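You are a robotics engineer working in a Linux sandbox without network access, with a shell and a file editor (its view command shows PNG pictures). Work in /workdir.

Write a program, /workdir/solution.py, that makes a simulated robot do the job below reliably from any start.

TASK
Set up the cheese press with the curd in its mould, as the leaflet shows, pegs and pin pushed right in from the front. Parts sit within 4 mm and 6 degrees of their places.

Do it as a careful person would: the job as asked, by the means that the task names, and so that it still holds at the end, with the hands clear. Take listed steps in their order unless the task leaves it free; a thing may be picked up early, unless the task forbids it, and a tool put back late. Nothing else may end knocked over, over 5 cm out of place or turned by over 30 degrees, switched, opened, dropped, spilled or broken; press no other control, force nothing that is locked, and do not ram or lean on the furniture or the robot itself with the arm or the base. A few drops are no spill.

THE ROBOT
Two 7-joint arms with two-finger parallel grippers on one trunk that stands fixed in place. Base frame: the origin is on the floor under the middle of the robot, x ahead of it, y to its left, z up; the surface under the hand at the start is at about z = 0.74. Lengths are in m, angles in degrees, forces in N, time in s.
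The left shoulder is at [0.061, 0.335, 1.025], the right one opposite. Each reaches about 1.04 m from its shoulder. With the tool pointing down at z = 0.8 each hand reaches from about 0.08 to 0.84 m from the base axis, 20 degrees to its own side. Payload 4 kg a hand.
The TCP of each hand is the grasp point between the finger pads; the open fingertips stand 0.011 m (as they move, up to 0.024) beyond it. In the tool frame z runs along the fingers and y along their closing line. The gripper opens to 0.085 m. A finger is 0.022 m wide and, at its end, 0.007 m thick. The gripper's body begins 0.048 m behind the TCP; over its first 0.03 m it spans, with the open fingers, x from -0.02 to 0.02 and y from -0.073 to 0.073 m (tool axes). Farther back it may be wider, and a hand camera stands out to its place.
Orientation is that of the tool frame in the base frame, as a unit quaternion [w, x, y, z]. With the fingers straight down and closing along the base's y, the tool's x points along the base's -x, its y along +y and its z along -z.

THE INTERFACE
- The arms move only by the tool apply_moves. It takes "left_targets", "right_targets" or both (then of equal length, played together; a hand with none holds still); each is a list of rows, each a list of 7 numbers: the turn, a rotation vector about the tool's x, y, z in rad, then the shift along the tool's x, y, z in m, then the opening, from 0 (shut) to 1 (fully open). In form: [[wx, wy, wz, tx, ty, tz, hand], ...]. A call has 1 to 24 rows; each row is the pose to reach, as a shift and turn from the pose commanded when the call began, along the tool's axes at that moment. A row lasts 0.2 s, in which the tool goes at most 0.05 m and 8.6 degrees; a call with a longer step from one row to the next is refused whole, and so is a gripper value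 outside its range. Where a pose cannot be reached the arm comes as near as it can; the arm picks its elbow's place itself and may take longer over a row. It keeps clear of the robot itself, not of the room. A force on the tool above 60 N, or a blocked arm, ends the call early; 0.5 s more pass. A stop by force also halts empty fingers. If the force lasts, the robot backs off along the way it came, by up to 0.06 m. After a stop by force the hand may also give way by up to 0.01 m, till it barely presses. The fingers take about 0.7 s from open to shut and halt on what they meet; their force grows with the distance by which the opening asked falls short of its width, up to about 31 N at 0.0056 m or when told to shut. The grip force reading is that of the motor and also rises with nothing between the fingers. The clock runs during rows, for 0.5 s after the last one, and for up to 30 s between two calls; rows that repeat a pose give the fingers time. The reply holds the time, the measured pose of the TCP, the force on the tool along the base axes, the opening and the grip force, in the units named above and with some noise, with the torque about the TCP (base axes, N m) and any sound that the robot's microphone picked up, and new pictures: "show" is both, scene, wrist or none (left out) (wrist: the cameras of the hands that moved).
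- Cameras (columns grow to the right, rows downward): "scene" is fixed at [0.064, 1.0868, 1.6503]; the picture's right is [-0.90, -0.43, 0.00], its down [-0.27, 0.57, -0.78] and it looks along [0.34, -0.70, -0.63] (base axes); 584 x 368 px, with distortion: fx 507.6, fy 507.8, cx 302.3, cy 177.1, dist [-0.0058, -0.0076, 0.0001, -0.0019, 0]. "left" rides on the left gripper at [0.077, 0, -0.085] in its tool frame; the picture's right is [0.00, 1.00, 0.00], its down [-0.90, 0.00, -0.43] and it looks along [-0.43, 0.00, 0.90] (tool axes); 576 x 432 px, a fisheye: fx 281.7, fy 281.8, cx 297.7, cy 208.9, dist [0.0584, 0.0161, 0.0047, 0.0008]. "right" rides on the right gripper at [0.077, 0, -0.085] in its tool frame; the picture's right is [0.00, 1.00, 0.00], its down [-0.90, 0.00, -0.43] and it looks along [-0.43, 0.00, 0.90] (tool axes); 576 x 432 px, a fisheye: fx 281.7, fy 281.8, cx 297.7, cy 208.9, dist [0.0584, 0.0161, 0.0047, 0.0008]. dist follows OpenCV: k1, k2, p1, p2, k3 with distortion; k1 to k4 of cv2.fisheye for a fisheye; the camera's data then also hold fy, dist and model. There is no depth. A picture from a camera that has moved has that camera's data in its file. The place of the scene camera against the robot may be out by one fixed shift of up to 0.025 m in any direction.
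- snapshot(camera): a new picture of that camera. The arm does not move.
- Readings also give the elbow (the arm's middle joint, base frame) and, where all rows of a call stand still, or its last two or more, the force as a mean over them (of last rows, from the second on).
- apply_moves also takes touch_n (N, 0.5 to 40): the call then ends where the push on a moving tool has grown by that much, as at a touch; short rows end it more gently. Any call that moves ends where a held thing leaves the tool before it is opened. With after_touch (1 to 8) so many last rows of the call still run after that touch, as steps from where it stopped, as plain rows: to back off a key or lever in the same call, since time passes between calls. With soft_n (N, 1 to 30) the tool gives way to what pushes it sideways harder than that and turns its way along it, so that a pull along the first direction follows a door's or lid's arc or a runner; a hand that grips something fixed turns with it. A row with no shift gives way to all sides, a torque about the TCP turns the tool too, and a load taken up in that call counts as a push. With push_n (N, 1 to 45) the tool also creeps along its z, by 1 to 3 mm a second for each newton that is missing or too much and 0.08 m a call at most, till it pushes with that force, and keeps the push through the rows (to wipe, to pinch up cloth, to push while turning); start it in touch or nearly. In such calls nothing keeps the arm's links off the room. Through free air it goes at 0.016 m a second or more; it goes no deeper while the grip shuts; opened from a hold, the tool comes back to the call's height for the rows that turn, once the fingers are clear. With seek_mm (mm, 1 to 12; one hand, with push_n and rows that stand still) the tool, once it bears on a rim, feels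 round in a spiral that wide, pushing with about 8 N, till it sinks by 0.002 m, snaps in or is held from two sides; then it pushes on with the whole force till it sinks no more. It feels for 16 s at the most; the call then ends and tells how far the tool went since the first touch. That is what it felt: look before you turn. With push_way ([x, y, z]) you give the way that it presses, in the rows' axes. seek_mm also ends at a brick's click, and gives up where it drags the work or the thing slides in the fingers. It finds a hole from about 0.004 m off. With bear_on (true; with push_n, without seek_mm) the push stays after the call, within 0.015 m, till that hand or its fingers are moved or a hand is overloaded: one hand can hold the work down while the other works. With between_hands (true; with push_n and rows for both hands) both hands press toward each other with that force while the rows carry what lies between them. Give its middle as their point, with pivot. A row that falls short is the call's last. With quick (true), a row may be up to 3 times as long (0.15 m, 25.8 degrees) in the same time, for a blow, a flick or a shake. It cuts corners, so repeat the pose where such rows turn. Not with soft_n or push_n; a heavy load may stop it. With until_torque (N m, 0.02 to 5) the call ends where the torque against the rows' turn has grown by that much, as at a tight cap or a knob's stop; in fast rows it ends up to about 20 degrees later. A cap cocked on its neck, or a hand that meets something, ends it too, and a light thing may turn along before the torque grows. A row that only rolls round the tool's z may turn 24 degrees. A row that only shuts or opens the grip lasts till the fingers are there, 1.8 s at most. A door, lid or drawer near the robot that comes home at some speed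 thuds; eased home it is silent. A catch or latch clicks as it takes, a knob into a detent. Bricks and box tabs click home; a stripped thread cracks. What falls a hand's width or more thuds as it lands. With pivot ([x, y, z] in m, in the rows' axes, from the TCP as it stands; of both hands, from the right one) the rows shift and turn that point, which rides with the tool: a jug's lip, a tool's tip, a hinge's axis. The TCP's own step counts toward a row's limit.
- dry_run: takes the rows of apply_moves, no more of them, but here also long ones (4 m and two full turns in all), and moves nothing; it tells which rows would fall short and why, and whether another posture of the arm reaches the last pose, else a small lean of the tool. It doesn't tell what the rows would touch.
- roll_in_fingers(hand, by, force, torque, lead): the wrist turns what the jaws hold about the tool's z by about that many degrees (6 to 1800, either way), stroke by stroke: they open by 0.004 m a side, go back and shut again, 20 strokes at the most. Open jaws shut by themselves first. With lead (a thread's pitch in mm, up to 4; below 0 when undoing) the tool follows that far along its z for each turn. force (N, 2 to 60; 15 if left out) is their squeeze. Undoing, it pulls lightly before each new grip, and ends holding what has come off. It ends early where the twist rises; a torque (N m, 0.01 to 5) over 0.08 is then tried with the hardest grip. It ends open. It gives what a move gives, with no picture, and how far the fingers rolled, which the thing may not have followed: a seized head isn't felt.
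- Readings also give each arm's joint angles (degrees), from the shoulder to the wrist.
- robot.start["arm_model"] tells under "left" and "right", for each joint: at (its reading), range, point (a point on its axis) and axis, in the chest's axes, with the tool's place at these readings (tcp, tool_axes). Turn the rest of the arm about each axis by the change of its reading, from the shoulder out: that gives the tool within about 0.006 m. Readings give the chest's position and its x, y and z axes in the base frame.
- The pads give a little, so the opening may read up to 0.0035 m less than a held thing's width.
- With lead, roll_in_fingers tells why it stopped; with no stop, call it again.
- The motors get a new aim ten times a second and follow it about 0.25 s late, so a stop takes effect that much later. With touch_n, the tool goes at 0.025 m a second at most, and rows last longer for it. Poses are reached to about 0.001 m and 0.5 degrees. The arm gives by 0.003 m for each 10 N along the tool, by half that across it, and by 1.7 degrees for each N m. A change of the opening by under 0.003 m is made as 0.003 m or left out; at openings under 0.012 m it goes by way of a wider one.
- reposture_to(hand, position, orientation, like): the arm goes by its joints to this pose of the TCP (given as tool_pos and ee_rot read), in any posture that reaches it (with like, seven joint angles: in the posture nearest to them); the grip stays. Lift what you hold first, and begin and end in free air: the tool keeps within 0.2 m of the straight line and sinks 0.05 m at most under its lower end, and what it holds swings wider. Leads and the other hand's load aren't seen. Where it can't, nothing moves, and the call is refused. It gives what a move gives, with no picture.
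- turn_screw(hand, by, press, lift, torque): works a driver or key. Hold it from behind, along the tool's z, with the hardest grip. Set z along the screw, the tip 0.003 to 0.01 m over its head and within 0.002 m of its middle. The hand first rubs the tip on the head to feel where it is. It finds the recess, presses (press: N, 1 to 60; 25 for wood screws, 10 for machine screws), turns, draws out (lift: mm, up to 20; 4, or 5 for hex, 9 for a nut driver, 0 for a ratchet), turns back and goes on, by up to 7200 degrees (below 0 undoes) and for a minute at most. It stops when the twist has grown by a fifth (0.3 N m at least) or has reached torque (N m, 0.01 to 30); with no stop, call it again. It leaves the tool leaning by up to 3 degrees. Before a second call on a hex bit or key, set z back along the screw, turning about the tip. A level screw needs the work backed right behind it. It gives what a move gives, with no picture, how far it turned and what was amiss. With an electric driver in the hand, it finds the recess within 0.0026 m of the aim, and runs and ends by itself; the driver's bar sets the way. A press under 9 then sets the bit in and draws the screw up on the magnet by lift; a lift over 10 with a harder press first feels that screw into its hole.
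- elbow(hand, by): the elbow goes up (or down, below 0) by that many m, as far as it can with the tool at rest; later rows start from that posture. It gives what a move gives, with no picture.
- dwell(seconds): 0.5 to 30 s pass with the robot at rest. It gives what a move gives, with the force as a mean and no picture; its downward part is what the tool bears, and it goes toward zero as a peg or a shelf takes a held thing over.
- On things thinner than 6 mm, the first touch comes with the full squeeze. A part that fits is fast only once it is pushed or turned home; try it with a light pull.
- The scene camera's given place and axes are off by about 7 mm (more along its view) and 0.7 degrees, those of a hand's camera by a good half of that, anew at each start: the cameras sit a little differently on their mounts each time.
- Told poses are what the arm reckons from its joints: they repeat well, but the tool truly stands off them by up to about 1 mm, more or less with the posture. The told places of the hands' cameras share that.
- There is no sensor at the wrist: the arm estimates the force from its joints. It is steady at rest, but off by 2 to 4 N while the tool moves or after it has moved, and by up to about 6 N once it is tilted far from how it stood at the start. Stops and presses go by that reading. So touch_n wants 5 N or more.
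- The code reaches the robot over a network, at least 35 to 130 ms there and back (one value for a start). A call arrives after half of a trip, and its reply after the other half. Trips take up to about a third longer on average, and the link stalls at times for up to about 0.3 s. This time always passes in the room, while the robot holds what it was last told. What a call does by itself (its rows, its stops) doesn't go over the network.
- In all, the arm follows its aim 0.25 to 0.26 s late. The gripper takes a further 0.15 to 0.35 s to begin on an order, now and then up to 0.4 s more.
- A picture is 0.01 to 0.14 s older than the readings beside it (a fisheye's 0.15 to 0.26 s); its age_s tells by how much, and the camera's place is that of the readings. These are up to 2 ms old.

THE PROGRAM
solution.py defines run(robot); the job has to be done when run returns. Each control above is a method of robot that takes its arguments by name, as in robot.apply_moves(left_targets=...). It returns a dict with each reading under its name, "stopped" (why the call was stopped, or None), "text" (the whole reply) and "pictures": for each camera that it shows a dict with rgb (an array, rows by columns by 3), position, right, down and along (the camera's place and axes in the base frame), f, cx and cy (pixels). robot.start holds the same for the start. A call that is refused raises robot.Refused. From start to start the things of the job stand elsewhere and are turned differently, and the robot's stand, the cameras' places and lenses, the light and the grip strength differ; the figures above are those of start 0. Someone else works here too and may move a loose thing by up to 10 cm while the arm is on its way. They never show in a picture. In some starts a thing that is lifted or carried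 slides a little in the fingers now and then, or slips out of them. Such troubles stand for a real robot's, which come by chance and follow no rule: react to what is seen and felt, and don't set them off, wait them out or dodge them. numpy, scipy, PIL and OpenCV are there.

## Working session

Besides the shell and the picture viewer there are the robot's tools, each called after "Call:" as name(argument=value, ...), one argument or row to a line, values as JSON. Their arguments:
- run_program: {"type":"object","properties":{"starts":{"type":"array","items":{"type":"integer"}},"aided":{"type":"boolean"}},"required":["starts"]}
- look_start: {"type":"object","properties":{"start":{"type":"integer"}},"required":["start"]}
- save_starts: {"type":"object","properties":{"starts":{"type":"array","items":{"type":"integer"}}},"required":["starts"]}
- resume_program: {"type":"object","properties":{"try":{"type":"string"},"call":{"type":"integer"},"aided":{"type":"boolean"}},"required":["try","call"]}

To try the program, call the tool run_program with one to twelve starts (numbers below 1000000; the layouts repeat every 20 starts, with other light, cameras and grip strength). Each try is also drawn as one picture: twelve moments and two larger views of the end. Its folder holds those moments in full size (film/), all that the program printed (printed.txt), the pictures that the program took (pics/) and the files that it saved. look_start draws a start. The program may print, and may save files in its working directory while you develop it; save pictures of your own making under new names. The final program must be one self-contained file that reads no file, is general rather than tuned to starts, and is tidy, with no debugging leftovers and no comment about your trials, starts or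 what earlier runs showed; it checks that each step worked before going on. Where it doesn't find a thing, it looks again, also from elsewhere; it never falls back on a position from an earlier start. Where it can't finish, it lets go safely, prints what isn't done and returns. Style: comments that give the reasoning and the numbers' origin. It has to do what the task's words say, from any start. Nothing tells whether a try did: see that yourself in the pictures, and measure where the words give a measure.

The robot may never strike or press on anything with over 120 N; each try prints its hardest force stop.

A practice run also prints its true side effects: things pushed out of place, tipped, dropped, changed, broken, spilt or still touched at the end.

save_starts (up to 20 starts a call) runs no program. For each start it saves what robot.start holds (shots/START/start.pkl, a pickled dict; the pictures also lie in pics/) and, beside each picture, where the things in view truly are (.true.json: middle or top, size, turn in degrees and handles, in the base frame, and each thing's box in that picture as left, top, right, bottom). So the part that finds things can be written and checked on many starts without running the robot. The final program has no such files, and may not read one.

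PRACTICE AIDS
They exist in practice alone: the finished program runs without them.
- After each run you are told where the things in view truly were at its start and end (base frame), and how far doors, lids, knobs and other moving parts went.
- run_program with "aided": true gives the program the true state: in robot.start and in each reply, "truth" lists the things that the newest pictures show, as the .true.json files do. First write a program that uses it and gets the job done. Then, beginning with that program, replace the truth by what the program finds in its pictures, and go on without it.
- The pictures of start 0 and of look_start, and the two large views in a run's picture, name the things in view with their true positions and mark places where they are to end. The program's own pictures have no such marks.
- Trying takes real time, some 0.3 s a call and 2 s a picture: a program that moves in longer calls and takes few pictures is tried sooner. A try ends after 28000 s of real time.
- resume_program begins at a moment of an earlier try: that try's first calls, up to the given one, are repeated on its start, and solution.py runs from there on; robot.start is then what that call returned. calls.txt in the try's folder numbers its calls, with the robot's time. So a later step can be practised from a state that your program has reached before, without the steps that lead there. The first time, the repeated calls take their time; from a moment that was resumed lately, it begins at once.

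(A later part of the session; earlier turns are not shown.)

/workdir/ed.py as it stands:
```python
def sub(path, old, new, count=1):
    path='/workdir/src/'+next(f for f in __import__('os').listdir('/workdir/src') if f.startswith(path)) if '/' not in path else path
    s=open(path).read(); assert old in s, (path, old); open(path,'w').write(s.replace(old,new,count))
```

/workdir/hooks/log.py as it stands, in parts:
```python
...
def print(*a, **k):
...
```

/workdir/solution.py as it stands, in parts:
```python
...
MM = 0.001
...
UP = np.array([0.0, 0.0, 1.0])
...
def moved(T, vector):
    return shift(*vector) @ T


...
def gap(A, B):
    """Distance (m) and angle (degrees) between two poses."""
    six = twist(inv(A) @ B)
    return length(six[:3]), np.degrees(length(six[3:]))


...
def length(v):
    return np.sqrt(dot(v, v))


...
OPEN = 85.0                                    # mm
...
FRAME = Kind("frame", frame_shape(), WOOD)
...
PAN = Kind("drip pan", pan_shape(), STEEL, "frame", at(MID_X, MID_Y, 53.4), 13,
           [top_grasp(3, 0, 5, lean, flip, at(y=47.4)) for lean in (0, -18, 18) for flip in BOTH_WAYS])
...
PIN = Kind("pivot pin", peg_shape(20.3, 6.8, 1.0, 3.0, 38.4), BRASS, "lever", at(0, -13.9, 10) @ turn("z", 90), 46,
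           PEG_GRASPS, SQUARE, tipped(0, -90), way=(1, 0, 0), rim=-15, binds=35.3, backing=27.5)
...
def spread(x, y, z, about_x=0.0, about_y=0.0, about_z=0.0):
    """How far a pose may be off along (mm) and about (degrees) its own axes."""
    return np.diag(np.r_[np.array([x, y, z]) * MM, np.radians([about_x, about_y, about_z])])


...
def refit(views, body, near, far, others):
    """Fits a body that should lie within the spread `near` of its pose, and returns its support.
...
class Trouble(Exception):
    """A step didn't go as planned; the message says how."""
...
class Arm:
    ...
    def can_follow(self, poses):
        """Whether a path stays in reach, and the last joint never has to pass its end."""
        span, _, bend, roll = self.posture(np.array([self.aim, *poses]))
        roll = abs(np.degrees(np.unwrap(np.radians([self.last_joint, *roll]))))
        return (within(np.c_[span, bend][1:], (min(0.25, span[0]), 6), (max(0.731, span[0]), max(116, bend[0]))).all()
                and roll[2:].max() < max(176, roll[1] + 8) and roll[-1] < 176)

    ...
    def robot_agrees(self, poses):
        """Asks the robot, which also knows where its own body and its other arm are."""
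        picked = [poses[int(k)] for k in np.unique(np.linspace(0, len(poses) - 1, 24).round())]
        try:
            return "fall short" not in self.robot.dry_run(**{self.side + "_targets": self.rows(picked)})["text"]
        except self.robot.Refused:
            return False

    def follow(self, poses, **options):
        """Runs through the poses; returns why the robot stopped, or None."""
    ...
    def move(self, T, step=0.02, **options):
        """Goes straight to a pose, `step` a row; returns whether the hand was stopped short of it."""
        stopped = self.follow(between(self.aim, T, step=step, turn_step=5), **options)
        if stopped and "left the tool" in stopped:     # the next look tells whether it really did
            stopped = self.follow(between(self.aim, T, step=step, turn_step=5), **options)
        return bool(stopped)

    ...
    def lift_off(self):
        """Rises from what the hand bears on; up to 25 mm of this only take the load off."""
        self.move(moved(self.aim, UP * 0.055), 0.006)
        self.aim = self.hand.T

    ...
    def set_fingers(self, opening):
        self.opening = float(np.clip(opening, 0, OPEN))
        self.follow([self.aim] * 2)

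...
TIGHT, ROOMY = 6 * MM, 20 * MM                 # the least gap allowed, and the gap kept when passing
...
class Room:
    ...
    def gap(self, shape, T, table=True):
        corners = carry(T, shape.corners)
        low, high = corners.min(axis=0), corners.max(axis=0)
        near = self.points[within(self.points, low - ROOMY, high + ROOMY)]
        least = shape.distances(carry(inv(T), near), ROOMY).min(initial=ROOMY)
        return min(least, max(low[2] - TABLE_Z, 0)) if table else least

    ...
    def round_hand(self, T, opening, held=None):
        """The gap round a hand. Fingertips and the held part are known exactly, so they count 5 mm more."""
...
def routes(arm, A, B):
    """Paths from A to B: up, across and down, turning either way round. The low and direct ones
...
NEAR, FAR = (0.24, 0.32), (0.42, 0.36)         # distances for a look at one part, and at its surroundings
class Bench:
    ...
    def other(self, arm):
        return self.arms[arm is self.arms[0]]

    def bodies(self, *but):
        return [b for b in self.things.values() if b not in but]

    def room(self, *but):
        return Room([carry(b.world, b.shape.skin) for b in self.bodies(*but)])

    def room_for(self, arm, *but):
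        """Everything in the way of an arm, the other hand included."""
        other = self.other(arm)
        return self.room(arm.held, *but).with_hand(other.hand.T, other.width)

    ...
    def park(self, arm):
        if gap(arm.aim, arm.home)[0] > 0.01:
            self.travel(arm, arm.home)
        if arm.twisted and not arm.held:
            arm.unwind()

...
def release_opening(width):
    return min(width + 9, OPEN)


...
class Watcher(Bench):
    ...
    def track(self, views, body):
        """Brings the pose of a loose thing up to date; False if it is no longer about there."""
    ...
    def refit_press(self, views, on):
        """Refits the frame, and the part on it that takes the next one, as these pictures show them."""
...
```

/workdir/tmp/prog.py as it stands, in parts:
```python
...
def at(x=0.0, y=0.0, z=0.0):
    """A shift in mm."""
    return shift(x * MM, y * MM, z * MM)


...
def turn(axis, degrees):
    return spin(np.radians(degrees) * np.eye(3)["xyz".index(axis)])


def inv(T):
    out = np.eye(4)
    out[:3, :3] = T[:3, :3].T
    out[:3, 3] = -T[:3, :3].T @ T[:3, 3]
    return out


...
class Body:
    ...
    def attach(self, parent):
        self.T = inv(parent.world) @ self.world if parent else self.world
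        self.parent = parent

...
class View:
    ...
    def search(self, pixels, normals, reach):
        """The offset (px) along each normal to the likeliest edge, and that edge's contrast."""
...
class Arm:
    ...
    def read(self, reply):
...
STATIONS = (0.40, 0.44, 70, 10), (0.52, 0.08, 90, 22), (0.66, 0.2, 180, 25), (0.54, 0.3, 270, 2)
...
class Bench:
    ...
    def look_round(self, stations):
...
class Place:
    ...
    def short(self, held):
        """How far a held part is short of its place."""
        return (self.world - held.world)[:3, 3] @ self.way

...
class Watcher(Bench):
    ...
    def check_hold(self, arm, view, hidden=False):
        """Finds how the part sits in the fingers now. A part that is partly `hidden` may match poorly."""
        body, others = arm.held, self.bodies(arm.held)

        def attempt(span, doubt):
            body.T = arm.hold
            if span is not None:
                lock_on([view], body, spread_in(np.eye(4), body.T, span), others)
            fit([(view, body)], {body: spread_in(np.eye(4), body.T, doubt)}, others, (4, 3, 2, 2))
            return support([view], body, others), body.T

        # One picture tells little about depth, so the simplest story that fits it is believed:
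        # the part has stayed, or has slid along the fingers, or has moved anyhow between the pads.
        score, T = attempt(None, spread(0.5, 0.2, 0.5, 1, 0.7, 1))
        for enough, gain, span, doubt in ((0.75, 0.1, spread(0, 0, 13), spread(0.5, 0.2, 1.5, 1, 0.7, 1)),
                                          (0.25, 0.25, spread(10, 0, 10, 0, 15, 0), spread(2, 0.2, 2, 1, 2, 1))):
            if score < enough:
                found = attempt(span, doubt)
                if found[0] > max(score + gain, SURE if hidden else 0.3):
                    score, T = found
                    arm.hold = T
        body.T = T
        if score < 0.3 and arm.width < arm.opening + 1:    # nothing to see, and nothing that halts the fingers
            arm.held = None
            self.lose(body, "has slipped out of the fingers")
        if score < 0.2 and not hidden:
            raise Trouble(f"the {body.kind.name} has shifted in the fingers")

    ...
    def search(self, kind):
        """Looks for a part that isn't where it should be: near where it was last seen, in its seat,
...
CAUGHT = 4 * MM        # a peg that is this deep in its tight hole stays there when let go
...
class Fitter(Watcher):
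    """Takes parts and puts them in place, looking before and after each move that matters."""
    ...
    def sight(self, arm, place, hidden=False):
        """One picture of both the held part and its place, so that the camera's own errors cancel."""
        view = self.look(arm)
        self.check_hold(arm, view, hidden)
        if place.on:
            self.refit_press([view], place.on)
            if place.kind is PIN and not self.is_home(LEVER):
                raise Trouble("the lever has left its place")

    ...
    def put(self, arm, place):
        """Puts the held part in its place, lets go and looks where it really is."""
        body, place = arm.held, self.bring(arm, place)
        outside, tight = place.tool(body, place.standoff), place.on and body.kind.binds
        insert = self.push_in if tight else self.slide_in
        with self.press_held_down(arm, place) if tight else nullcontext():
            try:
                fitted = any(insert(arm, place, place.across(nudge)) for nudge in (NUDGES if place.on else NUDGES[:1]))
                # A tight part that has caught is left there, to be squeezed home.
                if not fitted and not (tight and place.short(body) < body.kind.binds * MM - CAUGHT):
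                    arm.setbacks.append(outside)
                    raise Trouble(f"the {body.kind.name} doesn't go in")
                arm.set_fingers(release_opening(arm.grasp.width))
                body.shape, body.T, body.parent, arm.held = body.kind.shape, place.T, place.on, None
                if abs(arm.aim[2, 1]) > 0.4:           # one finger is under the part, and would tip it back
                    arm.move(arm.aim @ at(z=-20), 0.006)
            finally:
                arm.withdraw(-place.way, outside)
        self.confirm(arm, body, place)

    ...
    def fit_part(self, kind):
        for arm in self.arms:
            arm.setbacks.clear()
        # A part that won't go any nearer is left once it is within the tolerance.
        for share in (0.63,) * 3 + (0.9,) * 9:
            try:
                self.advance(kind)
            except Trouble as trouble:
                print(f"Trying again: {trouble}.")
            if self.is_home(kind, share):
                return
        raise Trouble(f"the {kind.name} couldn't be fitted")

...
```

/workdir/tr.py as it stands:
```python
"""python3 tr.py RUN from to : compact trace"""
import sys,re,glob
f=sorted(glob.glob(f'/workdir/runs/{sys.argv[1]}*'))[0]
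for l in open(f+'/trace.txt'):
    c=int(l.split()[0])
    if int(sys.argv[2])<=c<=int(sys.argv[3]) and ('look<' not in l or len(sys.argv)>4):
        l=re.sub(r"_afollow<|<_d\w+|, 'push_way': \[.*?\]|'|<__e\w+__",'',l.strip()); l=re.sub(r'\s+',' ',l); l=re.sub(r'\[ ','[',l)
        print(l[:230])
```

```bash
cd /workdir; export OMP_NUM_THREADS=1 OPENBLAS_NUM_THREADS=1 PYTHONPATH=$PYTHONPATH:/workdir:/workdir/tmp; cat ed.py; cat build.py; cat > tmp/e1.py <<'E'
from ed import sub
sub('f', '''TIGHT, ROOMY = 6 * MM, 20 * MM                 # the least gap allowed, and the gap kept when passing
''','''TIGHT, ROOMY = 6 * MM, 20 * MM                 # the least gap allowed, and the gap kept when passing
BUMP = 12.0                                    # N: twice what the force reading can be off in free air
''')
sub('f', '''        return min(gaps)

''','''        return min(gaps)

    def round_fingers(self, T, *openings):
        """The least gap round an empty hand while its fingers go from one opening to another."""
        return min(self.round_hand(T, opening) for opening in np.linspace(*openings, 5))

''')
sub('f', '''        floor = min(TIGHT, *(room.round_hand(T, opening, arm.held) for T in (start, goal))) - 0.5 * MM

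        def clear(T):
            # Straight above either end a narrow gap will do; further out it has to be wide.
            away = min(length((T - end)[:2, 3]) + gap(T, end)[1] * 1.5 * MM for end in (start, goal))
            return room.round_hand(T, opening, arm.held) >= min(floor + 0.3 * away, ROOMY)

        usable = (poses for poses in routes(arm, start, goal) if arm.can_follow(poses) and all(map(clear, poses)))
        for poses in itertools.islice(usable, 8):
            if len(poses) < 8 or arm.robot_agrees(poses):
                stopped = arm.follow(poses)
                if not stopped:
''','''        ends = (start, min(room.round_hand(start, opening, arm.held), TIGHT)), (goal, TIGHT)

        def clear(T):
            # Straight above either end a narrow gap will do; further out it has to be wide.
            needed = min(least + 0.3 * length((T - end)[:2, 3]) + 0.45 * MM * gap(T, end)[1] for end, least in ends)
            return room.round_hand(T, opening, arm.held) >= min(needed - 0.5 * MM, ROOMY)

        usable = (poses for poses in routes(arm, start, goal) if arm.can_follow(poses) and all(map(clear, poses)))
        for poses in itertools.islice(usable, 8 * int(clear(goal))):
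            if len(poses) < 8 or arm.robot_agrees(poses):
                stopped = arm.follow(poses)
                if not stopped and length(arm.force) > BUMP:
                    arm.lift_off()
                    stopped = "it has met something"
                if not stopped:
''')
sub('f', '''    def look_at(self, target, distances=NEAR):''','''    def make_ready(self, arm, opening):
        """Clears the way for an arm, and sets its fingers where they have room to move."""
        self.park(self.other(arm))
        if arm.twisted or self.room_for(arm).round_fingers(arm.aim, arm.width, opening) < TIGHT:
            self.park(arm)
        arm.set_fingers(opening)

    def look_at(self, target, distances=NEAR):''')
sub('f', '''room.round_hand(poses[k], OPEN) >= ROOMY):''','''room.round_fingers(poses[k], 0, OPEN) >= ROOMY):''')
sub('h', '''        self.park(self.other(arm))
        if arm.twisted:
            self.park(arm)
        arm.set_fingers(grasp.opening)
''','''        self.make_ready(arm, grasp.opening)
''')
sub('h', '''        self.park(self.other(arm))
        arm.set_fingers(width + 12)
''','''        self.make_ready(arm, width + 12)
''')
sub('g', '''-0.05 * T[:3, 2], release_opening(w), 0, limit)''','''-0.05 * T[:3, 2], w + 12, 0, limit)''')
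sub('h', '''    """Keeps the believed poses up to date from each new picture."""

''','''    """Keeps the believed poses up to date from each new picture."""

    adrift = False                                 # whether the press was last seen away from its believed pose

''')
sub('h', '''        refit(views, frame, spread(1, 1, 0.7, 0.03, 0.03, 0.08), spread(6, 6, 0, 0, 0, 3), self.bodies(frame))
''','''        near, far = spread(1, 1, 0.7, 0.03, 0.03, 0.08), spread(6, 6, 0, 0, 0, 3)
        self.adrift = refit(views, frame, near, far, self.bodies(frame)) < 0.3
''')
sub('h', '''    def check_hold(self''','''    def refind_press(self):
        """Looks for the press from further off, after it has been moved."""
        frame = self.things[FRAME]
        if not self.track(self.look_at(frame.T[:3, 3] + 0.05 * UP, FAR), frame):
            raise Trouble("the press is nowhere to be seen")
        self.adrift = False

    def check_hold(self''')
sub('h', '''            self.refit_press([view], place.on)
            if place.kind is PIN''','''            self.refit_press([view], place.on)
            if self.adrift:
                arm.setbacks.append(arm.aim)
                raise Trouble("the press is no longer where it was")
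            if place.kind is PIN''')
sub('h', '''        """One move that brings a part nearer to its seat, or into it."""
''','''        """One move that brings a part nearer to its seat, or into it."""
        if self.adrift:
            self.refind_press()
''')
sub('h', '''        if body.kind is PAN:                           # so flat that only a free fit shows an edge that is on the cleats''',
'''        if body.kind is PAN:                           # so flat that only a free fit shows an edge on the cleats''')
sub('a', '''import itertools
''','''"""Sets up the cheese press in the leaflet's order.

Each part is modelled as a few simple solids. The hand cameras find it by its colour, and its pose
comes from fitting the model's edges to the pictures. For each part the program picks a hand, a grasp
and a clear route, lines the part up by sight, feels it into its seat, and looks whether it is home.
Whatever goes wrong is raised as Trouble; the part is then sought and fitted anew.
"""
import itertools
''')
E
python3 tmp/e1.py; python3 build.py; awk 'length>120' solution.py; cat hooks/few.py hooks/drop.py
```

```text
def sub(path, old, new, count=1):
    path='/workdir/src/'+next(f for f in __import__('os').listdir('/workdir/src') if f.startswith(path)) if '/' not in path else path
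    s=open(path).read(); assert old in s, (path, old); open(path,'w').write(s.replace(old,new,count))
"""python3 build.py [hook.py ...] [-o out]: concatenates src/*.py (and dev hooks) into solution.py"""
import glob, sys
args=sys.argv[1:]; out='solution.py'
if '-o' in args: k=args.index('-o'); out=args[k+1]; del args[k:k+2]
text=''.join(open(f).read() for f in sorted(glob.glob('/workdir/src/*.py'))+args)
exec(compile(text,out,'exec'),{'__name__':'check'}); open('/workdir/'+out,'w').write(text); print(out,len(text.splitlines()),'lines')
solution.py 2037 lines

_advance, _N = Fitter.advance, {}
def _few(self, kind):
    _N[kind] = _N.get(kind, 0) + 1
    if _N[kind] > 8:
        raise SystemExit
    return _advance(self, kind)
Fitter.advance = _few

# dev only: lets go of parts on the way, to practise the recovery
_DROP = dict(plan=None, done=set(), run=0.0, last=None)
_DROP_P, _DROP_ONLY = 0.5, None
_follow2 = Arm.follow
def _dropping(arm, poses, **o):
    d = _DROP
    if d['plan'] is None:
        rng = np.random.default_rng(int(abs(arm.robot.start['left_tool_pos'][0] * 1e4) + np.asarray(arm.robot.start['pictures']['left']['rgb']).sum()) + _CALLS[0])
        d['plan'] = {k: rng.uniform(0.0, 0.33) for k in _ALL.values() if (k.name in _DROP_ONLY if _DROP_ONLY else rng.random() < _DROP_P)}
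    kind = arm.held and arm.held.kind
    names = [fr.name for fr in traceback.extract_stack()]
    if not kind or kind not in d['plan'] or kind in d['done'] or 'travel' not in names:
        return _follow2(arm, poses, **o)
    steps = np.cumsum([gap(A, B)[0] for A, B in zip([arm.aim, *poses], poses)])
    k = int(np.searchsorted(steps, d['plan'][kind]))
    if k >= len(poses):
        return _follow2(arm, poses, **o)
    d['done'].add(kind)
    k = max(k - 2, 0)
    first = max(k - 6, 0)
    if first: _follow2(arm, poses[:first])
    chunk = (poses[first:] + [poses[-1]] * 4)[:k - first + 4]
    rows = arm.rows(chunk)
    for row in rows[k - first:]:
        row[6] = min((arm.width + 8) / OPEN, 1.0)
    arm.read(arm.robot.apply_moves(**{arm.side + '_targets': rows}))
    arm.aim = arm.hand.T if arm.reply['stopped'] else chunk[-1]
    print(f'DROP{arm.hand.T[:3, 3] * 1e3}', end=' ')
    _follow2(arm, [arm.aim] * 3)
    return 'the held thing left the tool'
Arm.follow = _dropping
```

```bash
cd /workdir; export OMP_NUM_THREADS=1 OPENBLAS_NUM_THREADS=1 PYTHONPATH=$PYTHONPATH:/workdir:/workdir/tmp; cat > tmp/e2.py <<'E'
from ed import sub
sub('h', '''        if not self.track(self.look_at(frame.T[:3, 3] + 0.05 * UP, FAR), frame):
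''','''        if not (self.track(self.look_at(frame.T[:3, 3], FAR), frame) or self.track(self.look_round(STATIONS), frame)):
''')
E
python3 tmp/e2.py; cat > hooks/nudge.py <<'E'

# dev only: spoils the believed pose of the frame, as if it had been moved
_bring, _SPOILT = Fitter.bring, set()
def _spoil(self, arm, place):
    if place.on and place.kind.name in ('mould', 'guide bar', 'large weight') and place.kind not in _SPOILT and self.arms[0].robot.start['left_tool_pos'][0] * 1e4 % 2 < 99:
        _SPOILT.add(place.kind)
        f = self.things[FRAME]; f.T = f.T @ at(3, -16) @ turn('z', 4); print('SPOILT', end=' ')
    return _bring(self, arm, place)
Fitter.bring = _spoil
E
python3 build.py hooks/log.py hooks/few.py; awk 'length>120' src/*.py
```

```text
solution.py 2242 lines
```

Call:
run_program(
  starts=[150,170,153],
)

```text
start 150: the program ran to its end; ended at 983 s after 546 calls; force stops 0; side effects: none; picture: runs/059_start150/film.png
truly, at the start (base frame, m): cheese press frame middle [0.602, 0.17, 0.858], turned 172.0 degrees; whey cup middle [0.315, 0.303, 0.755], turned -98.0 degrees; drip pan middle [0.434, 0.515, 0.748], turned 70.0 degrees; cheese mould middle [0.579, 0.536, 0.765], turned 1.0 degrees; mould liner middle [0.627, 0.406, 0.769], turned -92.0 degrees; curd round middle [0.454, 0.362, 0.761], turned -102.0 degrees; mould follower middle [0.371, -0.392, 0.757], turned -141.0 degrees; guide bar middle [0.359, -0.177, 0.748], turned -56.0 degrees; locking peg middle [0.57, -0.137, 0.747], turned -91.0 degrees; locking peg middle [0.526, -0.196, 0.747], turned -72.0 degrees; plunger middle [0.596, -0.231, 0.781], turned -89.0 degrees; press lever middle [0.331, 0.091, 0.772], turned -96.0 degrees; pivot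 pin middle [0.492, -0.277, 0.747], turned -82.0 degrees; large press weight middle [0.491, -0.058, 0.748], turned -147.0 degrees; small press weight middle [0.556, -0.403, 0.747], turned 150.0 degrees; curd saucer middle [0.454, 0.362, 0.744], turned -102.0 degrees
truly, at the end (base frame, m): cheese press frame middle [0.602, 0.171, 0.858], turned 172.0 degrees; whey cup middle [0.665, 0.222, 0.775], turned -61.0 degrees; drip pan middle [0.654, 0.145, 0.802], turned 172.0 degrees; cheese mould middle [0.652, 0.13, 0.823], turned 128.0 degrees; mould liner middle [0.653, 0.131, 0.831], turned -99.0 degrees; mould follower middle [0.654, 0.131, 0.857], turned -148.0 degrees; guide bar middle [0.652, 0.13, 0.908], turned -8.0 degrees; locking peg middle [0.579, 0.15, 0.92], turned 172.0 degrees; locking peg middle [0.727, 0.129, 0.92], turned 172.0 degrees; plunger middle [0.652, 0.131, 0.91], turned 85.0 degrees; press lever middle [0.587, 0.14, 0.981], turned 172.0 degrees; large press weight middle [0.457, 0.158, 0.977], turned -140.0 degrees; small press weight middle [0.458, 0.159, 0.992], turned 96.0 degrees; curd saucer middle [0.454, 0.362, 0.744], turned -102.0 degrees
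UNWINDr[ 83. -30.  79.]>[-18.   5.  16.] The press is set up. 
[end call 546 1328s]

start 170: the program ran to its end; ended at 1226 s after 663 calls; force stops 0; side effects: none; picture: runs/059_start170/film.png
truly, at the start (base frame, m): cheese press frame middle [0.602, 0.17, 0.858], turned 172.0 degrees; whey cup middle [0.315, 0.303, 0.755], turned -98.0 degrees; drip pan middle [0.434, 0.515, 0.748], turned 70.0 degrees; cheese mould middle [0.579, 0.536, 0.765], turned 1.0 degrees; mould liner middle [0.628, 0.406, 0.769], turned -92.0 degrees; curd round middle [0.454, 0.362, 0.761], turned -102.0 degrees; mould follower middle [0.37, -0.392, 0.757], turned -141.0 degrees; guide bar middle [0.359, -0.177, 0.748], turned -56.0 degrees; locking peg middle [0.57, -0.137, 0.747], turned -92.0 degrees; locking peg middle [0.526, -0.196, 0.747], turned -72.0 degrees; plunger middle [0.596, -0.231, 0.781], turned -89.0 degrees; press lever middle [0.331, 0.091, 0.772], turned -96.0 degrees; pivot pin middle [0.492, -0.278, 0.747], turned -82.0 degrees; large press weight middle [0.491, -0.058, 0.748], turned -147.0 degrees; small press weight middle [0.556, -0.403, 0.747], turned 150.0 degrees; curd saucer middle [0.454, 0.362, 0.744], turned -102.0 degrees
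truly, at the end (base frame, m): cheese press frame middle [0.602, 0.171, 0.858], turned 172.0 degrees; whey cup middle [0.665, 0.222, 0.775], turned -76.0 degrees; drip pan middle [0.654, 0.145, 0.802], turned 172.0 degrees; cheese mould middle [0.652, 0.131, 0.823], turned -142.0 degrees; mould liner middle [0.653, 0.131, 0.831], turned -100.0 degrees; mould follower middle [0.654, 0.13, 0.857], turned -149.0 degrees; guide bar middle [0.652, 0.13, 0.908], turned -8.0 degrees; locking peg middle [0.579, 0.15, 0.92], turned 172.0 degrees; locking peg middle [0.728, 0.128, 0.92], turned 172.0 degrees; plunger middle [0.653, 0.13, 0.91], turned -59.0 degrees; press lever middle [0.587, 0.141, 0.981], turned 172.0 degrees; large press weight middle [0.458, 0.159, 0.977], turned -140.0 degrees; small press weight middle [0.54, -0.323, 0.747], turned 158.0 degrees; leaflet middle [0.755, -0.248, 0.873], turned -81.0 degrees; curd saucer middle [0.454, 0.362, 0.744], turned -102.0 degrees
the pivot pin slipped. found[ 419.4 -287.6  746.8]tilt0 the pivot pin slipped. found[ 423.5 -289.   746.7]tilt0 the small weight has shifted in the fingers. the small weight has shifted in the fingers. the small weight has shifted in the fingers. the small weight has shifted in the fingers. the small weight has shifted in the fingers. the small weight has shifted in the fingers. the small weight has shifted in the fingers. 
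[end call 663 1622s]

start 153: the program ran to its end; ended at 1101 s after 604 calls; force stops 0; side effects: none; picture: runs/059_start153/film.png
truly, at the start (base frame, m): cheese press frame middle [0.518, -0.05, 0.858], turned 175.0 degrees; whey cup middle [0.262, 0.204, 0.755], turned -172.0 degrees; drip pan middle [0.327, 0.352, 0.748], turned 57.0 degrees; cheese mould middle [0.631, 0.315, 0.765], turned -90.0 degrees; mould liner middle [0.526, 0.188, 0.769], turned -151.0 degrees; curd round middle [0.368, 0.155, 0.761], turned -60.0 degrees; mould follower middle [0.434, -0.553, 0.757], turned -29.0 degrees; guide bar middle [0.355, -0.412, 0.748], turned -92.0 degrees; locking peg middle [0.517, -0.328, 0.747], turned -63.0 degrees; locking peg middle [0.426, -0.312, 0.747], turned -64.0 degrees; plunger middle [0.528, -0.443, 0.781], turned -62.0 degrees; press lever middle [0.26, -0.184, 0.772], turned -97.0 degrees; pivot pin middle [0.447, -0.447, 0.747], turned -68.0 degrees; large press weight middle [0.393, -0.239, 0.748], turned 151.0 degrees; small press weight middle [0.513, -0.609, 0.747], turned -74.0 degrees; leaflet middle [0.743, -0.465, 0.873], turned -91.0 degrees
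truly, at the end (base frame, m): cheese press frame middle [0.518, -0.05, 0.858], turned 174.0 degrees; whey cup middle [0.579, 0.003, 0.775], turned -97.0 degrees; drip pan middle [0.571, -0.074, 0.802], turned 175.0 degrees; cheese mould middle [0.57, -0.089, 0.823], turned 115.0 degrees; mould liner middle [0.571, -0.089, 0.831], turned -143.0 degrees; mould follower middle [0.572, -0.09, 0.857], turned -33.0 degrees; guide bar middle [0.57, -0.089, 0.908], turned 174.0 degrees; locking peg middle [0.645, -0.087, 0.92], turned 174.0 degrees; locking peg middle [0.496, -0.072, 0.92], turned 174.0 degrees; plunger middle [0.57, -0.089, 0.91], turned -32.0 degrees; press lever middle [0.504, -0.082, 0.981], turned 174.0 degrees; large press weight middle [0.375, -0.07, 0.977], turned 146.0 degrees; small press weight middle [0.374, -0.069, 0.992], turned -81.0 degrees
UNWINDr[-158.  -17. -102.]>[-22.   5.  12.] UNWINDl[ 85. -12. 107.]>[-22.   5.  12.] The press is set up. 
[end call 604 1531s]
```

```bash
cd /workdir; export OMP_NUM_THREADS=1 OPENBLAS_NUM_THREADS=1 PYTHONPATH=$PYTHONPATH:/workdir:/workdir/tmp; tail -3 runs/059_start170/story.txt | cut -c1-2500; python3 lg.py 059_start170 | tail -1
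```

```text
L157hold(0 0 0 0 0 0)0.02 L158hold(0 0 0 0 0 0)0.02 Trying again: the small weight has shifted in the fingers.

[end call 663 1622s]
small weight: 142r@632:hover 143r@635:gripping 144r@639:take 145r@642:set_down 146r@645:sight 147r@646:set_down 148r@648:sight 149r@649:set_down 150r@651:sight 151r@652:set_down 152r@654:sight 153r@655:set_down 154r@657:sight 155r@658:set_down 156r@660:sight 157r@661:set_down 158r@663:sight 
```

```bash
cd /workdir; export OMP_NUM_THREADS=1 OPENBLAS_NUM_THREADS=1 PYTHONPATH=$PYTHONPATH:/workdir:/workdir/tmp; grep -A12 "small weight c" runs/059_start170/story.txt | cut -c1-400; python3 tr.py 059_start170 628 652; python3 lg.py 059_start170 142 143 144 145 146 147
```

```text
[small weight c626 L142] r2 Trying again: the right arm was stopped on its way: stopped in row 7 (right hand): the held thing left the tool; the commanded pose is now the measured one.
L145hold(0 0 0 0 0 0)0.02 L146hold(0 0 0 0 0 0)0.02 Trying again: the small weight has shifted in the fingers.
L147hold(0 0 0 0 0 0)0.02 L148hold(0 0 0 0 0 0)0.02 Trying again: the small weight has shifted in the fingers.
L149hold(0 0 0 0 0 0)0.02 L150hold(0 0 0 0 0 0)0.02 Trying again: the small weight has shifted in the fingers.
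L151hold(0 0 0 0 0 0)0.02 L152hold(0 0 0 0 0 0)0.02 Trying again: the small weight has shifted in the fingers.
L153hold(0 0 0 0 0 0)0.01 L154hold(0 0 0 0 0 0)0.02 Trying again: the small weight has shifted in the fingers.
L155hold(0 0 0 0 0 0)0.02 L156hold(0 0 0 0 0 0)0.02 Trying again: the small weight has shifted in the fingers.
L157hold(0 0 0 0 0 0)0.02 L158hold(0 0 0 0 0 0)0.02 Trying again: the small weight has shifted in the fingers.

[end call 663 1622s]
628 t=1173 l travel<park<make_ready 14 [-226. -293.7 -76.2] pos [360.6 520. 1121.3] F [1.3, 0.9, -1.9] w 56.4 g 0.0
629 t=1175 r set_fingers<make_ready<gripping 2 [0. 0. 0.] pos [359. -520.1 1120.3] F [2.0, 0.6, 0.8] w 49.7 g 0.1
631 t=1179 r travel<hover<gripping 15 [195.1 -115.3 307.2] pos [554.2 -404.3 812.1] F [0.3, 0.6, 2.2] w 49.7 g 0.0
633 t=1181 r move<gripping 1 [-0. 1.3 -0.4] pos [555.4 -405.4 812.5] F [0.5, 1.0, 1.3] w 49.7 g 0.0
634 t=1184 r move<gripping 12 [-13.9 0. 42.8] {touch_n: 7.0} pos [555.4 -405.4 768.1] F [-0.8, 0.2, 3.1] w 49.7 g 0.1
636 t=1186 r move<gripping 1 [-0.2 -0.4 0.7] pos [554.7 -405.1 767. ] F [1.3, 0.3, 2.5] w 49.7 g 0.0
637 t=1188 r set_fingers<grip<gripping 2 [0. 0. 0.] pos [554.9 -405.6 767.2] F [0.0, -0.5, 2.1] w 34.0 g 26.5
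638 t=1190 r move<withdraw<gripping 8 [13.9 0. -42.8] pos [554.3 -405.5 812.4] F [0.1, 0.6, 0.9] w 34.0 g 26.9
641 t=1194 r travel<bring<put 22 [469.4 -349.8 -94.8] pos [533.2 -283.4 865.3] F [0.1, -1.2, 1.2] w 23.7 g 0.0 stopped in row 7 (right hand): the held thing left the tool; the commanded pose is now the measured one
644 t=1198 r travel<bring<put 10 [-132.5 71.1 23.8] pos [539.1 -422.3 802.5] F [-0.3, 1.0, 2.0] w 26.5 g 0.0
647 t=1203 r travel<bring<put 5 [-0. -0.4 -0.3] pos [538.7 -421.9 803. ] F [0.4, 0.7, 1.5] w 26.5 g 0.1
650 t=1207 r travel<bring<put 5 [-0.2 0.3 0.1] pos [538.6 -422.5 803.1] F [0.8, 0.7, 1.6] w 26.5 g 0.0
```

View /workdir/tmp/a.png

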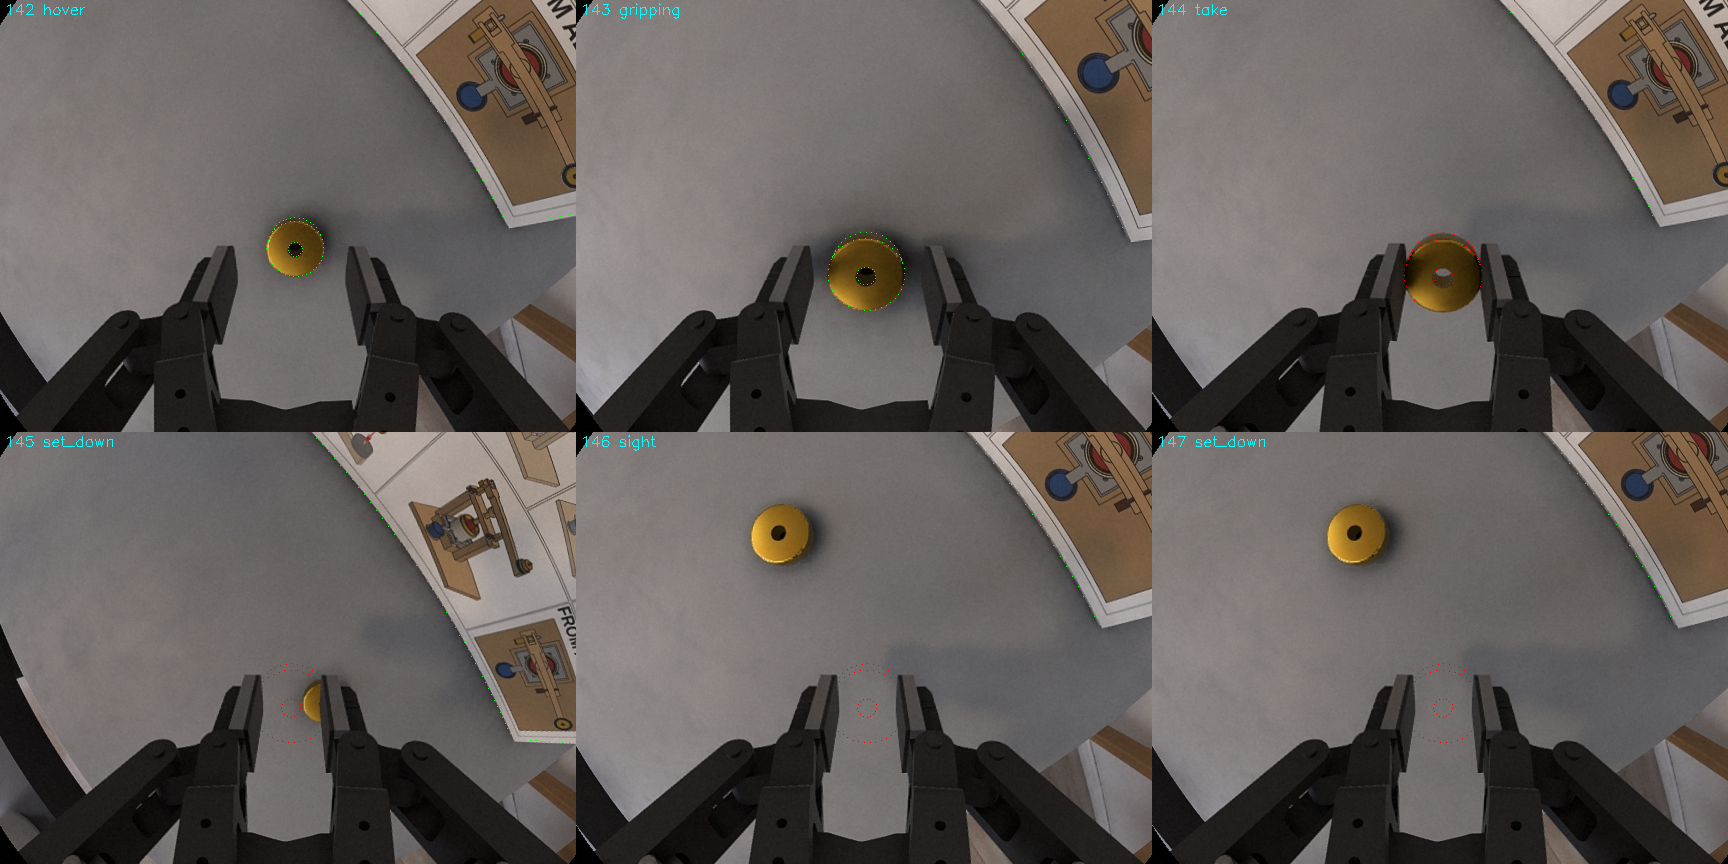

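```bash
cd /workdir; cat runs/0[45]*/story.txt | grep -o "Trying again: [^.]*" | sed -E 's/the (left|right) (arm|hand)/ARM/; s/stopped in row [0-9]+ \([a-z ]*\)//; s/[0-9]+ mm instead of [0-9]+/N/' | sort | uniq -c | sort -rn | head -60; grep -l "shifted" runs/0[45]*/story.txt; grep -B1 -A2 "shifted" runs/05[0-8]*/story.txt | cut -c1-330 | head -50
```

```text
     93 Trying again: ARM was stopped on its way: the held thing left the tool
     13 Trying again: the pivot pin has slipped out of the fingers
     13 Trying again: the left peg has slipped out of the fingers
     11 Trying again: the lever has slipped out of the fingers
     10 Trying again: no hand can get at the whey cup
     10 Trying again: no hand can get at the lever
      9 Trying again: ARM was stopped on its way: : the held thing left the tool; the commanded pose is now the measured one
      8 Trying again: the whey cup has slipped out of the fingers
      8 Trying again: the plunger has slipped out of the fingers
      8 Trying again: the lever is nowhere to be seen
      8 Trying again: the guide bar has slipped out of the fingers
      8 Trying again: the drip pan has slipped out of the fingers
      7 Trying again: the small weight has shifted in the fingers
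      7 Trying again: the liner has slipped out of the fingers
      7 Trying again: the curd has slipped out of the fingers
      6 Trying again: the small weight has slipped out of the fingers
      6 Trying again: the liner is nowhere to be seen
      6 Trying again: the large weight has slipped out of the fingers
      5 Trying again: the right peg has slipped out of the fingers
      5 Trying again: the mould has slipped out of the fingers
      5 Trying again: the lever has shifted in the fingers
      5 Trying again: the fingers closed to 0 mm on the lever
      5 Trying again: no hand can get at the right peg
      5 Trying again: no hand can get at the plunger
      5 Trying again: no hand can get at the left peg
      3 Trying again: the follower has slipped out of the fingers
      2 Trying again: the lever is no longer where it was
      2 Trying again: the lever doesn't go in
      2 Trying again: the fingers didn't get round the liner
      2 Trying again: ARM can't hold the press down
      1 Trying again: the pivot pin is no longer where it was
      1 Trying again: the pivot pin doesn't go in
      1 Trying again: the mould is no longer where it was
      1 Trying again: the mould doesn't go in
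      1 Trying again: the drip pan doesn't go in
      1 Trying again: ARM was stopped on its way: the arm fell short
      1 Trying again: ARM has no clear way
      1 Trying again: ARM can't get at the pivot pin
runs/051_start93/story.txt
runs/059_start170/story.txt
runs/051_start93/story.txt-L106hold(0.1 -0.4 0 0.1 0 0.2)0.11 Trying again: the lever has slipped out of the fingers.
runs/051_start93/story.txt:SEARCH@L107 found[ 420.5 -118.7  768.5]tilt92 r16 L113hold(-0.3 0.1 0.6 0.1 0 0.1)0.18 Trying again: the lever has shifted in the fingers.
runs/051_start93/story.txt:L114hold(-0.2 0.1 0.6 0.1 0 0)0.18 L115hold(-1.6 0.5 2.5 0.5 0 0.3)0.06 Trying again: the lever has shifted in the fingers.
runs/051_start93/story.txt:L116hold(-1.5 0.5 2.2 0.5 0 0.3)0.04 L117hold(-1.6 0.5 2.4 0.5 0 0.3)0.05 Trying again: the lever has shifted in the fingers.
runs/051_start93/story.txt:L118hold(-1.5 0.5 2.2 0.5 0 0.3)0.04 L119hold(-1.6 0.5 2.2 0.5 0 0.3)0.04 Trying again: the lever has shifted in the fingers.
runs/051_start93/story.txt:L120hold(-1.4 0.5 2.1 0.5 0 0.3)0.04 L121hold(-1.3 0.5 2.2 0.5 0 0.3)0.04 Trying again: the lever has shifted in the fingers.
runs/051_start93/story.txt-
runs/051_start93/story.txt-[end call 497 975s]
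```

```bash
cd /workdir; cat > tmp/t45.py <<'E'
import glob,re,numpy as np,collections
# readings of the opening right after a grip, and after a loss
S=collections.defaultdict(list)
for p in sorted(glob.glob('/workdir/runs/0[45]*/trace.txt')):
    L=open(p).read().splitlines(); w0=None
    for i,l in enumerate(L):
        m=re.search(r" w ([-\d.]+) g ([-\d.]+)",l)
        if not m: continue
        w,g=map(float,m.groups())
        if 'left the tool' in l and '_dropping' not in l or 'left the tool' in l:
            prev=[re.search(r" w ([-\d.]+) g ([-\d.]+)",x) for x in L[max(i-4,0):i]]; prev=[x.groups() for x in prev if x]
            nxt=[re.search(r" w ([-\d.]+) g ([-\d.]+)",x) for x in L[i+1:i+3]]; nxt=[x.groups() for x in nxt if x]
            print(p[14:-10],l.split()[0],prev[-1:],(w,g),nxt)
E
python3 tmp/t45.py | tail -50
```

```text
043_start22 271 [('13.9', '31.4')] (0.0, 25.8) [('0.0', '26.0'), ('0.0', '25.8')]
045_start53 522 [('32.8', '22.1')] (24.0, 0.0) [('25.5', '0.1'), ('25.5', '0.1')]
045_start54 136 [('56.0', '0.2')] (49.2, 1.1) [('55.6', '0.0'), ('48.8', '1.9')]
045_start54 188 [('34.0', '33.5')] (23.6, 0.1) [('26.4', '0.0'), ('26.4', '0.1')]
045_start54 189 [('23.6', '0.1')] (26.4, 0.0) [('26.4', '0.1'), ('26.4', '0.1')]
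045_start54 364 [('16.0', '30.3')] (5.6, 0.1) [('7.6', '0.0'), ('7.6', '0.0')]
045_start54 573 [('33.6', '33.5')] (23.2, 0.1) [('26.0', '0.1'), ('26.0', '0.0')]
045_start55 159 [('55.9', '0.0')] (49.1, 6.4) [('49.1', '0.1'), ('49.1', '0.1')]
045_start55 160 [('49.1', '6.4')] (49.1, 0.1) [('49.1', '0.1'), ('49.1', '0.1')]
045_start55 183 [('55.9', '0.1')] (49.1, 0.9) [('55.9', '0.0'), ('46.8', '2.7')]
049_start65 114 [('66.4', '28.8')] (55.7, 0.1) [('59.7', '0.3'), ('59.7', '0.0')]
049_start66 221 [('13.9', '41.3')] (0.0, 29.0) [('0.0', '29.3'), ('0.0', '29.7')]
049_start66 563 [('13.9', '40.9')] (0.0, 32.7) [('0.0', '32.5'), ('0.0', '33.4')]
049_start66 675 [('29.5', '40.2')] (21.7, 0.1) [('21.7', '0.1'), ('21.7', '0.0')]
049_start68 551 [('14.1', '25.5')] (0.0, 21.1) [('0.0', '20.0'), ('0.0', '21.0')]
050_start82 69 [('2.7', '38.9')] (0.0, 33.1) [('0.0', '32.8'), ('0.0', '32.7')]
050_start82 129 [('75.7', '43.3')] (67.5, 0.0) [('67.5', '0.1'), ('67.5', '0.1')]
050_start89 537 [('47.3', '31.2')] (39.6, 0.0) [('39.6', '0.1'), ('39.6', '0.1')]
050_start89 621 [('32.8', '30.4')] (25.7, 0.0) [('25.7', '0.1'), ('25.7', '0.0')]
050_start92 46 [('50.5', '18.3')] (42.0, 0.1) [('43.5', '0.0'), ('43.5', '0.0')]
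050_start93 154 [('55.7', '0.1')] (52.0, 0.1) [('48.1', '2.2'), ('56.4', '0.1')]
051_start92 104 [('2.9', '18.9')] (0.0, 18.8) [('0.0', '18.9'), ('0.0', '18.1')]
051_start95 390 [('34.0', '18.7')] (25.5, 0.1) [('25.5', '0.1'), ('25.5', '0.1')]
051_start96 233 [('56.1', '0.0')] (49.2, 2.2) [('49.2', '1.2'), ('49.2', '1.0')]
057_start101 170 [('56.1', '0.1')] (48.0, 3.0) [('47.7', '1.8'), ('47.7', '1.5')]
057_start101 255 [('5.7', '32.7')] (0.0, 28.1) [('0.0', '28.4'), ('0.0', '28.5')]
057_start101 469 [('29.7', '34.5')] (21.6, 0.0) [('21.6', '0.1'), ('21.6', '0.0')]
057_start103 192 [('56.1', '0.1')] (51.7, 5.5) [('49.1', '1.7'), ('49.1', '1.6')]
057_start103 573 [('14.1', '21.1')] (0.0, 17.2) [('0.0', '16.8'), ('0.0', '17.1')]
057_start103 627 [('14.1', '20.9')] (0.0, 17.3) [('0.0', '17.2'), ('0.0', '16.6')]
057_start110 819 [('13.9', '21.5')] (0.0, 17.9) [('0.0', '18.0'), ('0.0', '17.6')]
057_start114 128 [('2.9', '25.4')] (0.0, 24.2) [('0.0', '24.3'), ('0.0', '24.5')]
057_start114 227 [('55.6', '0.1')] (57.1, 1.7) [('49.2', '1.7'), ('49.2', '1.6')]
057_start114 802 [('33.6', '29.2')] (22.8, 0.1) [('26.0', '0.0'), ('26.0', '0.1')]
059_start170 434 [('14.0', '26.7')] (0.0, 22.0) [('0.0', '21.9'), ('0.0', '21.7')]
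059_start170 483 [('14.0', '26.4')] (0.0, 22.0) [('0.0', '21.8'), ('0.0', '22.0')]
059_start170 641 [('34.0', '26.3')] (23.7, 0.0) [('26.5', '0.2'), ('26.5', '0.0')]
```

```bash
cd /workdir; export OMP_NUM_THREADS=1 OPENBLAS_NUM_THREADS=1 PYTHONPATH=$PYTHONPATH:/workdir:/workdir/tmp; cat > tmp/e3.py <<'E'
from ed import sub
sub('h', '''        if score < 0.3 and arm.width < arm.opening + 1:    # nothing to see, and nothing that halts the fingers
''','''        # Empty fingers settle up to 1 mm wide of the opening asked.
        if score < 0.3 and arm.width < min(arm.opening + 3, (arm.opening + arm.grasp.width) / 2):
''')
sub('h', '''        self.check_hold(arm, view, hidden)
        if place.on:''','''        self.check_hold(arm, view, hidden or not place.on)     # on the table it can be set down by touch
        if place.on:''')
sub('h', '''                # A tight part that has caught is left there, to be squeezed home.
                if not fitted and not (tight and place.short(body) < body.kind.binds * MM - CAUGHT):
''','''                # A tight part that has caught is left there, to be squeezed home. A part that touches
                # the table early for a second time hangs lower than it seems to, and is let go too.
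                caught = tight and place.short(body) < body.kind.binds * MM - CAUGHT
                if not (fitted or caught or not place.on and arm.setbacks):
''')
sub('h', '''(0.63,) * 3 + (0.9,) * 9:''','''(0.63,) * 3 + (0.9,) * 15:''')
E
python3 tmp/e3.py; cat mkresume.py; python3 mkresume.py 059_start170:L145 hooks/few.py
```

```text
"""python3 mkresume.py RUN:step[:laststep] ... [hook.py ...] : builds solution.py to go on from these steps of logged runs"""
import sys,pickle,glob,zlib,base64,os
entries=[]
for a in sys.argv[1:]:
    if a.endswith('.py'): continue
    r,step,*last=a.split(':')
    run=sorted(glob.glob(f'/workdir/runs/{r}*'))[0]; D=pickle.load(open(run+'/log.pkl','rb'))
    if step[0]=='L':   # after a look; the step's part is forgotten if it isn't held
        e=D['log'][int(step[1:])]; name,call,state=e['step'],e['call'],e['after']
        if not any(a['held'] for a in state['arms'].values()): state['things'].pop(name,None)
    else: name=next(k for k in D['marks'] if k.startswith(step)); call,state=D['marks'][name]
    first=dict(D['start'],pictures={s:dict(p,rgb=0) for s,p in D['start']['pictures'].items()})
    entries.append((first,call,name,state,last and last[0])); print(os.path.basename(run),'call',call)
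open('/workdir/hooks/resume.py','w').write(f"\nRESUME = {base64.b64encode(zlib.compress(pickle.dumps(entries))).decode()!r}\n")
os.system('python3 build.py hooks/log.py hooks/resume.py '+' '.join(a for a in sys.argv[1:] if a.endswith('.py')))
solution.py 2247 lines
059_start170 call 642
```

Call:
resume_program(
  try="059_start170",
  call=642,
)

```text
start 170: the program ran to its end; ended at 1312 s after 65 calls; force stops 0; side effects: none; picture: runs/060_start170/film.png
truly, at the start (base frame, m): cheese press frame middle [0.602, 0.17, 0.858], turned 172.0 degrees; whey cup middle [0.315, 0.303, 0.755], turned -98.0 degrees; drip pan middle [0.434, 0.515, 0.748], turned 70.0 degrees; cheese mould middle [0.579, 0.536, 0.765], turned 1.0 degrees; mould liner middle [0.628, 0.406, 0.769], turned -92.0 degrees; curd round middle [0.454, 0.362, 0.761], turned -102.0 degrees; mould follower middle [0.37, -0.392, 0.757], turned -141.0 degrees; guide bar middle [0.359, -0.177, 0.748], turned -56.0 degrees; locking peg middle [0.57, -0.137, 0.747], turned -92.0 degrees; locking peg middle [0.526, -0.196, 0.747], turned -72.0 degrees; plunger middle [0.596, -0.231, 0.781], turned -89.0 degrees; press lever middle [0.331, 0.091, 0.772], turned -96.0 degrees; pivot pin middle [0.492, -0.278, 0.747], turned -82.0 degrees; large press weight middle [0.491, -0.058, 0.748], turned -147.0 degrees; small press weight middle [0.556, -0.403, 0.747], turned 150.0 degrees; curd saucer middle [0.454, 0.362, 0.744], turned -102.0 degrees
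truly, at the end (base frame, m): cheese press frame middle [0.602, 0.171, 0.858], turned 172.0 degrees; whey cup middle [0.665, 0.222, 0.775], turned -76.0 degrees; drip pan middle [0.654, 0.145, 0.802], turned 172.0 degrees; cheese mould middle [0.652, 0.131, 0.823], turned -142.0 degrees; mould liner middle [0.653, 0.131, 0.831], turned -100.0 degrees; curd round middle [0.652, 0.133, 0.823], turned -111.0 degrees; mould follower middle [0.655, 0.13, 0.857], turned -149.0 degrees; guide bar middle [0.652, 0.13, 0.908], turned -8.0 degrees; locking peg middle [0.579, 0.15, 0.92], turned 172.0 degrees; locking peg middle [0.728, 0.128, 0.92], turned 172.0 degrees; plunger middle [0.653, 0.13, 0.91], turned -59.0 degrees; press lever middle [0.587, 0.141, 0.981], turned 172.0 degrees; pivot pin middle [0.727, 0.126, 0.962], turned -8.0 degrees; large press weight middle [0.458, 0.159, 0.977], turned -140.0 degrees; small press weight middle [0.457, 0.159, 0.992], turned -116.0 degrees; curd saucer middle [0.454, 0.362, 0.744], turned -102.0 degrees
the small weight slipped. found[ 540.  -322.8  746.8]tilt0 the small weight slipped. found[ 553.1 -325.   746.9]tilt0 The press is set up. 
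[end call 707 1441s]
```

```bash
cd /workdir; export OMP_NUM_THREADS=1 OPENBLAS_NUM_THREADS=1 PYTHONPATH=$PYTHONPATH:/workdir:/workdir/tmp; python3 build.py -o tmp/final_b.py; python3 build.py; rm -rf tmp/src_ctx11; cp -r src tmp/src_ctx11; python3 - <<'E'
import ast,sys
s=open('/workdir/solution.py').read()
t=ast.parse(s)
names={}
for n in ast.walk(t):
    if isinstance(n,(ast.FunctionDef,ast.ClassDef)): names.setdefault(n.name,0)
for n in t.body:
    if isinstance(n,ast.Assign):
        for x in ast.walk(n.targets[0]):
            if isinstance(x,ast.Name): names.setdefault(x.id,0)
for n in ast.walk(t):
    k=n.id if isinstance(n,ast.Name) and isinstance(n.ctx,ast.Load) else n.attr if isinstance(n,ast.Attribute) else None
    if k in names: names[k]+=1
print('unused:',[k for k,v in names.items() if not v])
E
awk 'length>120' solution.py; grep -n -i -E "start [0-9]|trial|debug|earlier|TODO|open\(|import " solution.py
```

```text
tmp/final_b.py 2040 lines
solution.py 2040 lines
unused: ['run', '__init__', 'attach']
8:import itertools
9:from contextlib import contextmanager, nullcontext, suppress
10:from functools import cached_property, lru_cache
12:import cv2
13:import numpy as np
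14:from scipy.spatial import cKDTree
15:from scipy.spatial.transform import Rotation
```

```bash
cd /workdir; export OMP_NUM_THREADS=1 OPENBLAS_NUM_THREADS=1 PYTHONPATH=$PYTHONPATH:/workdir:/workdir/tmp; grep -n "attach" hooks/*.py *.py | grep -v solution; python3 - <<'E'
from ed import sub
sub('c','''    def attach(self, parent):
        self.T = inv(parent.world) @ self.world if parent else self.world
        self.parent = parent

''','')
E
python3 build.py -o tmp/final_b.py; python3 mkresume.py 059_start153:mould:guide hooks/few.py hooks/nudge.py
```

```text
hooks/squeeze.py:10:    body.attach(place.on); arm.held = None
tmp/final_b.py 2036 lines
solution.py 2252 lines
059_start153 call 90
```

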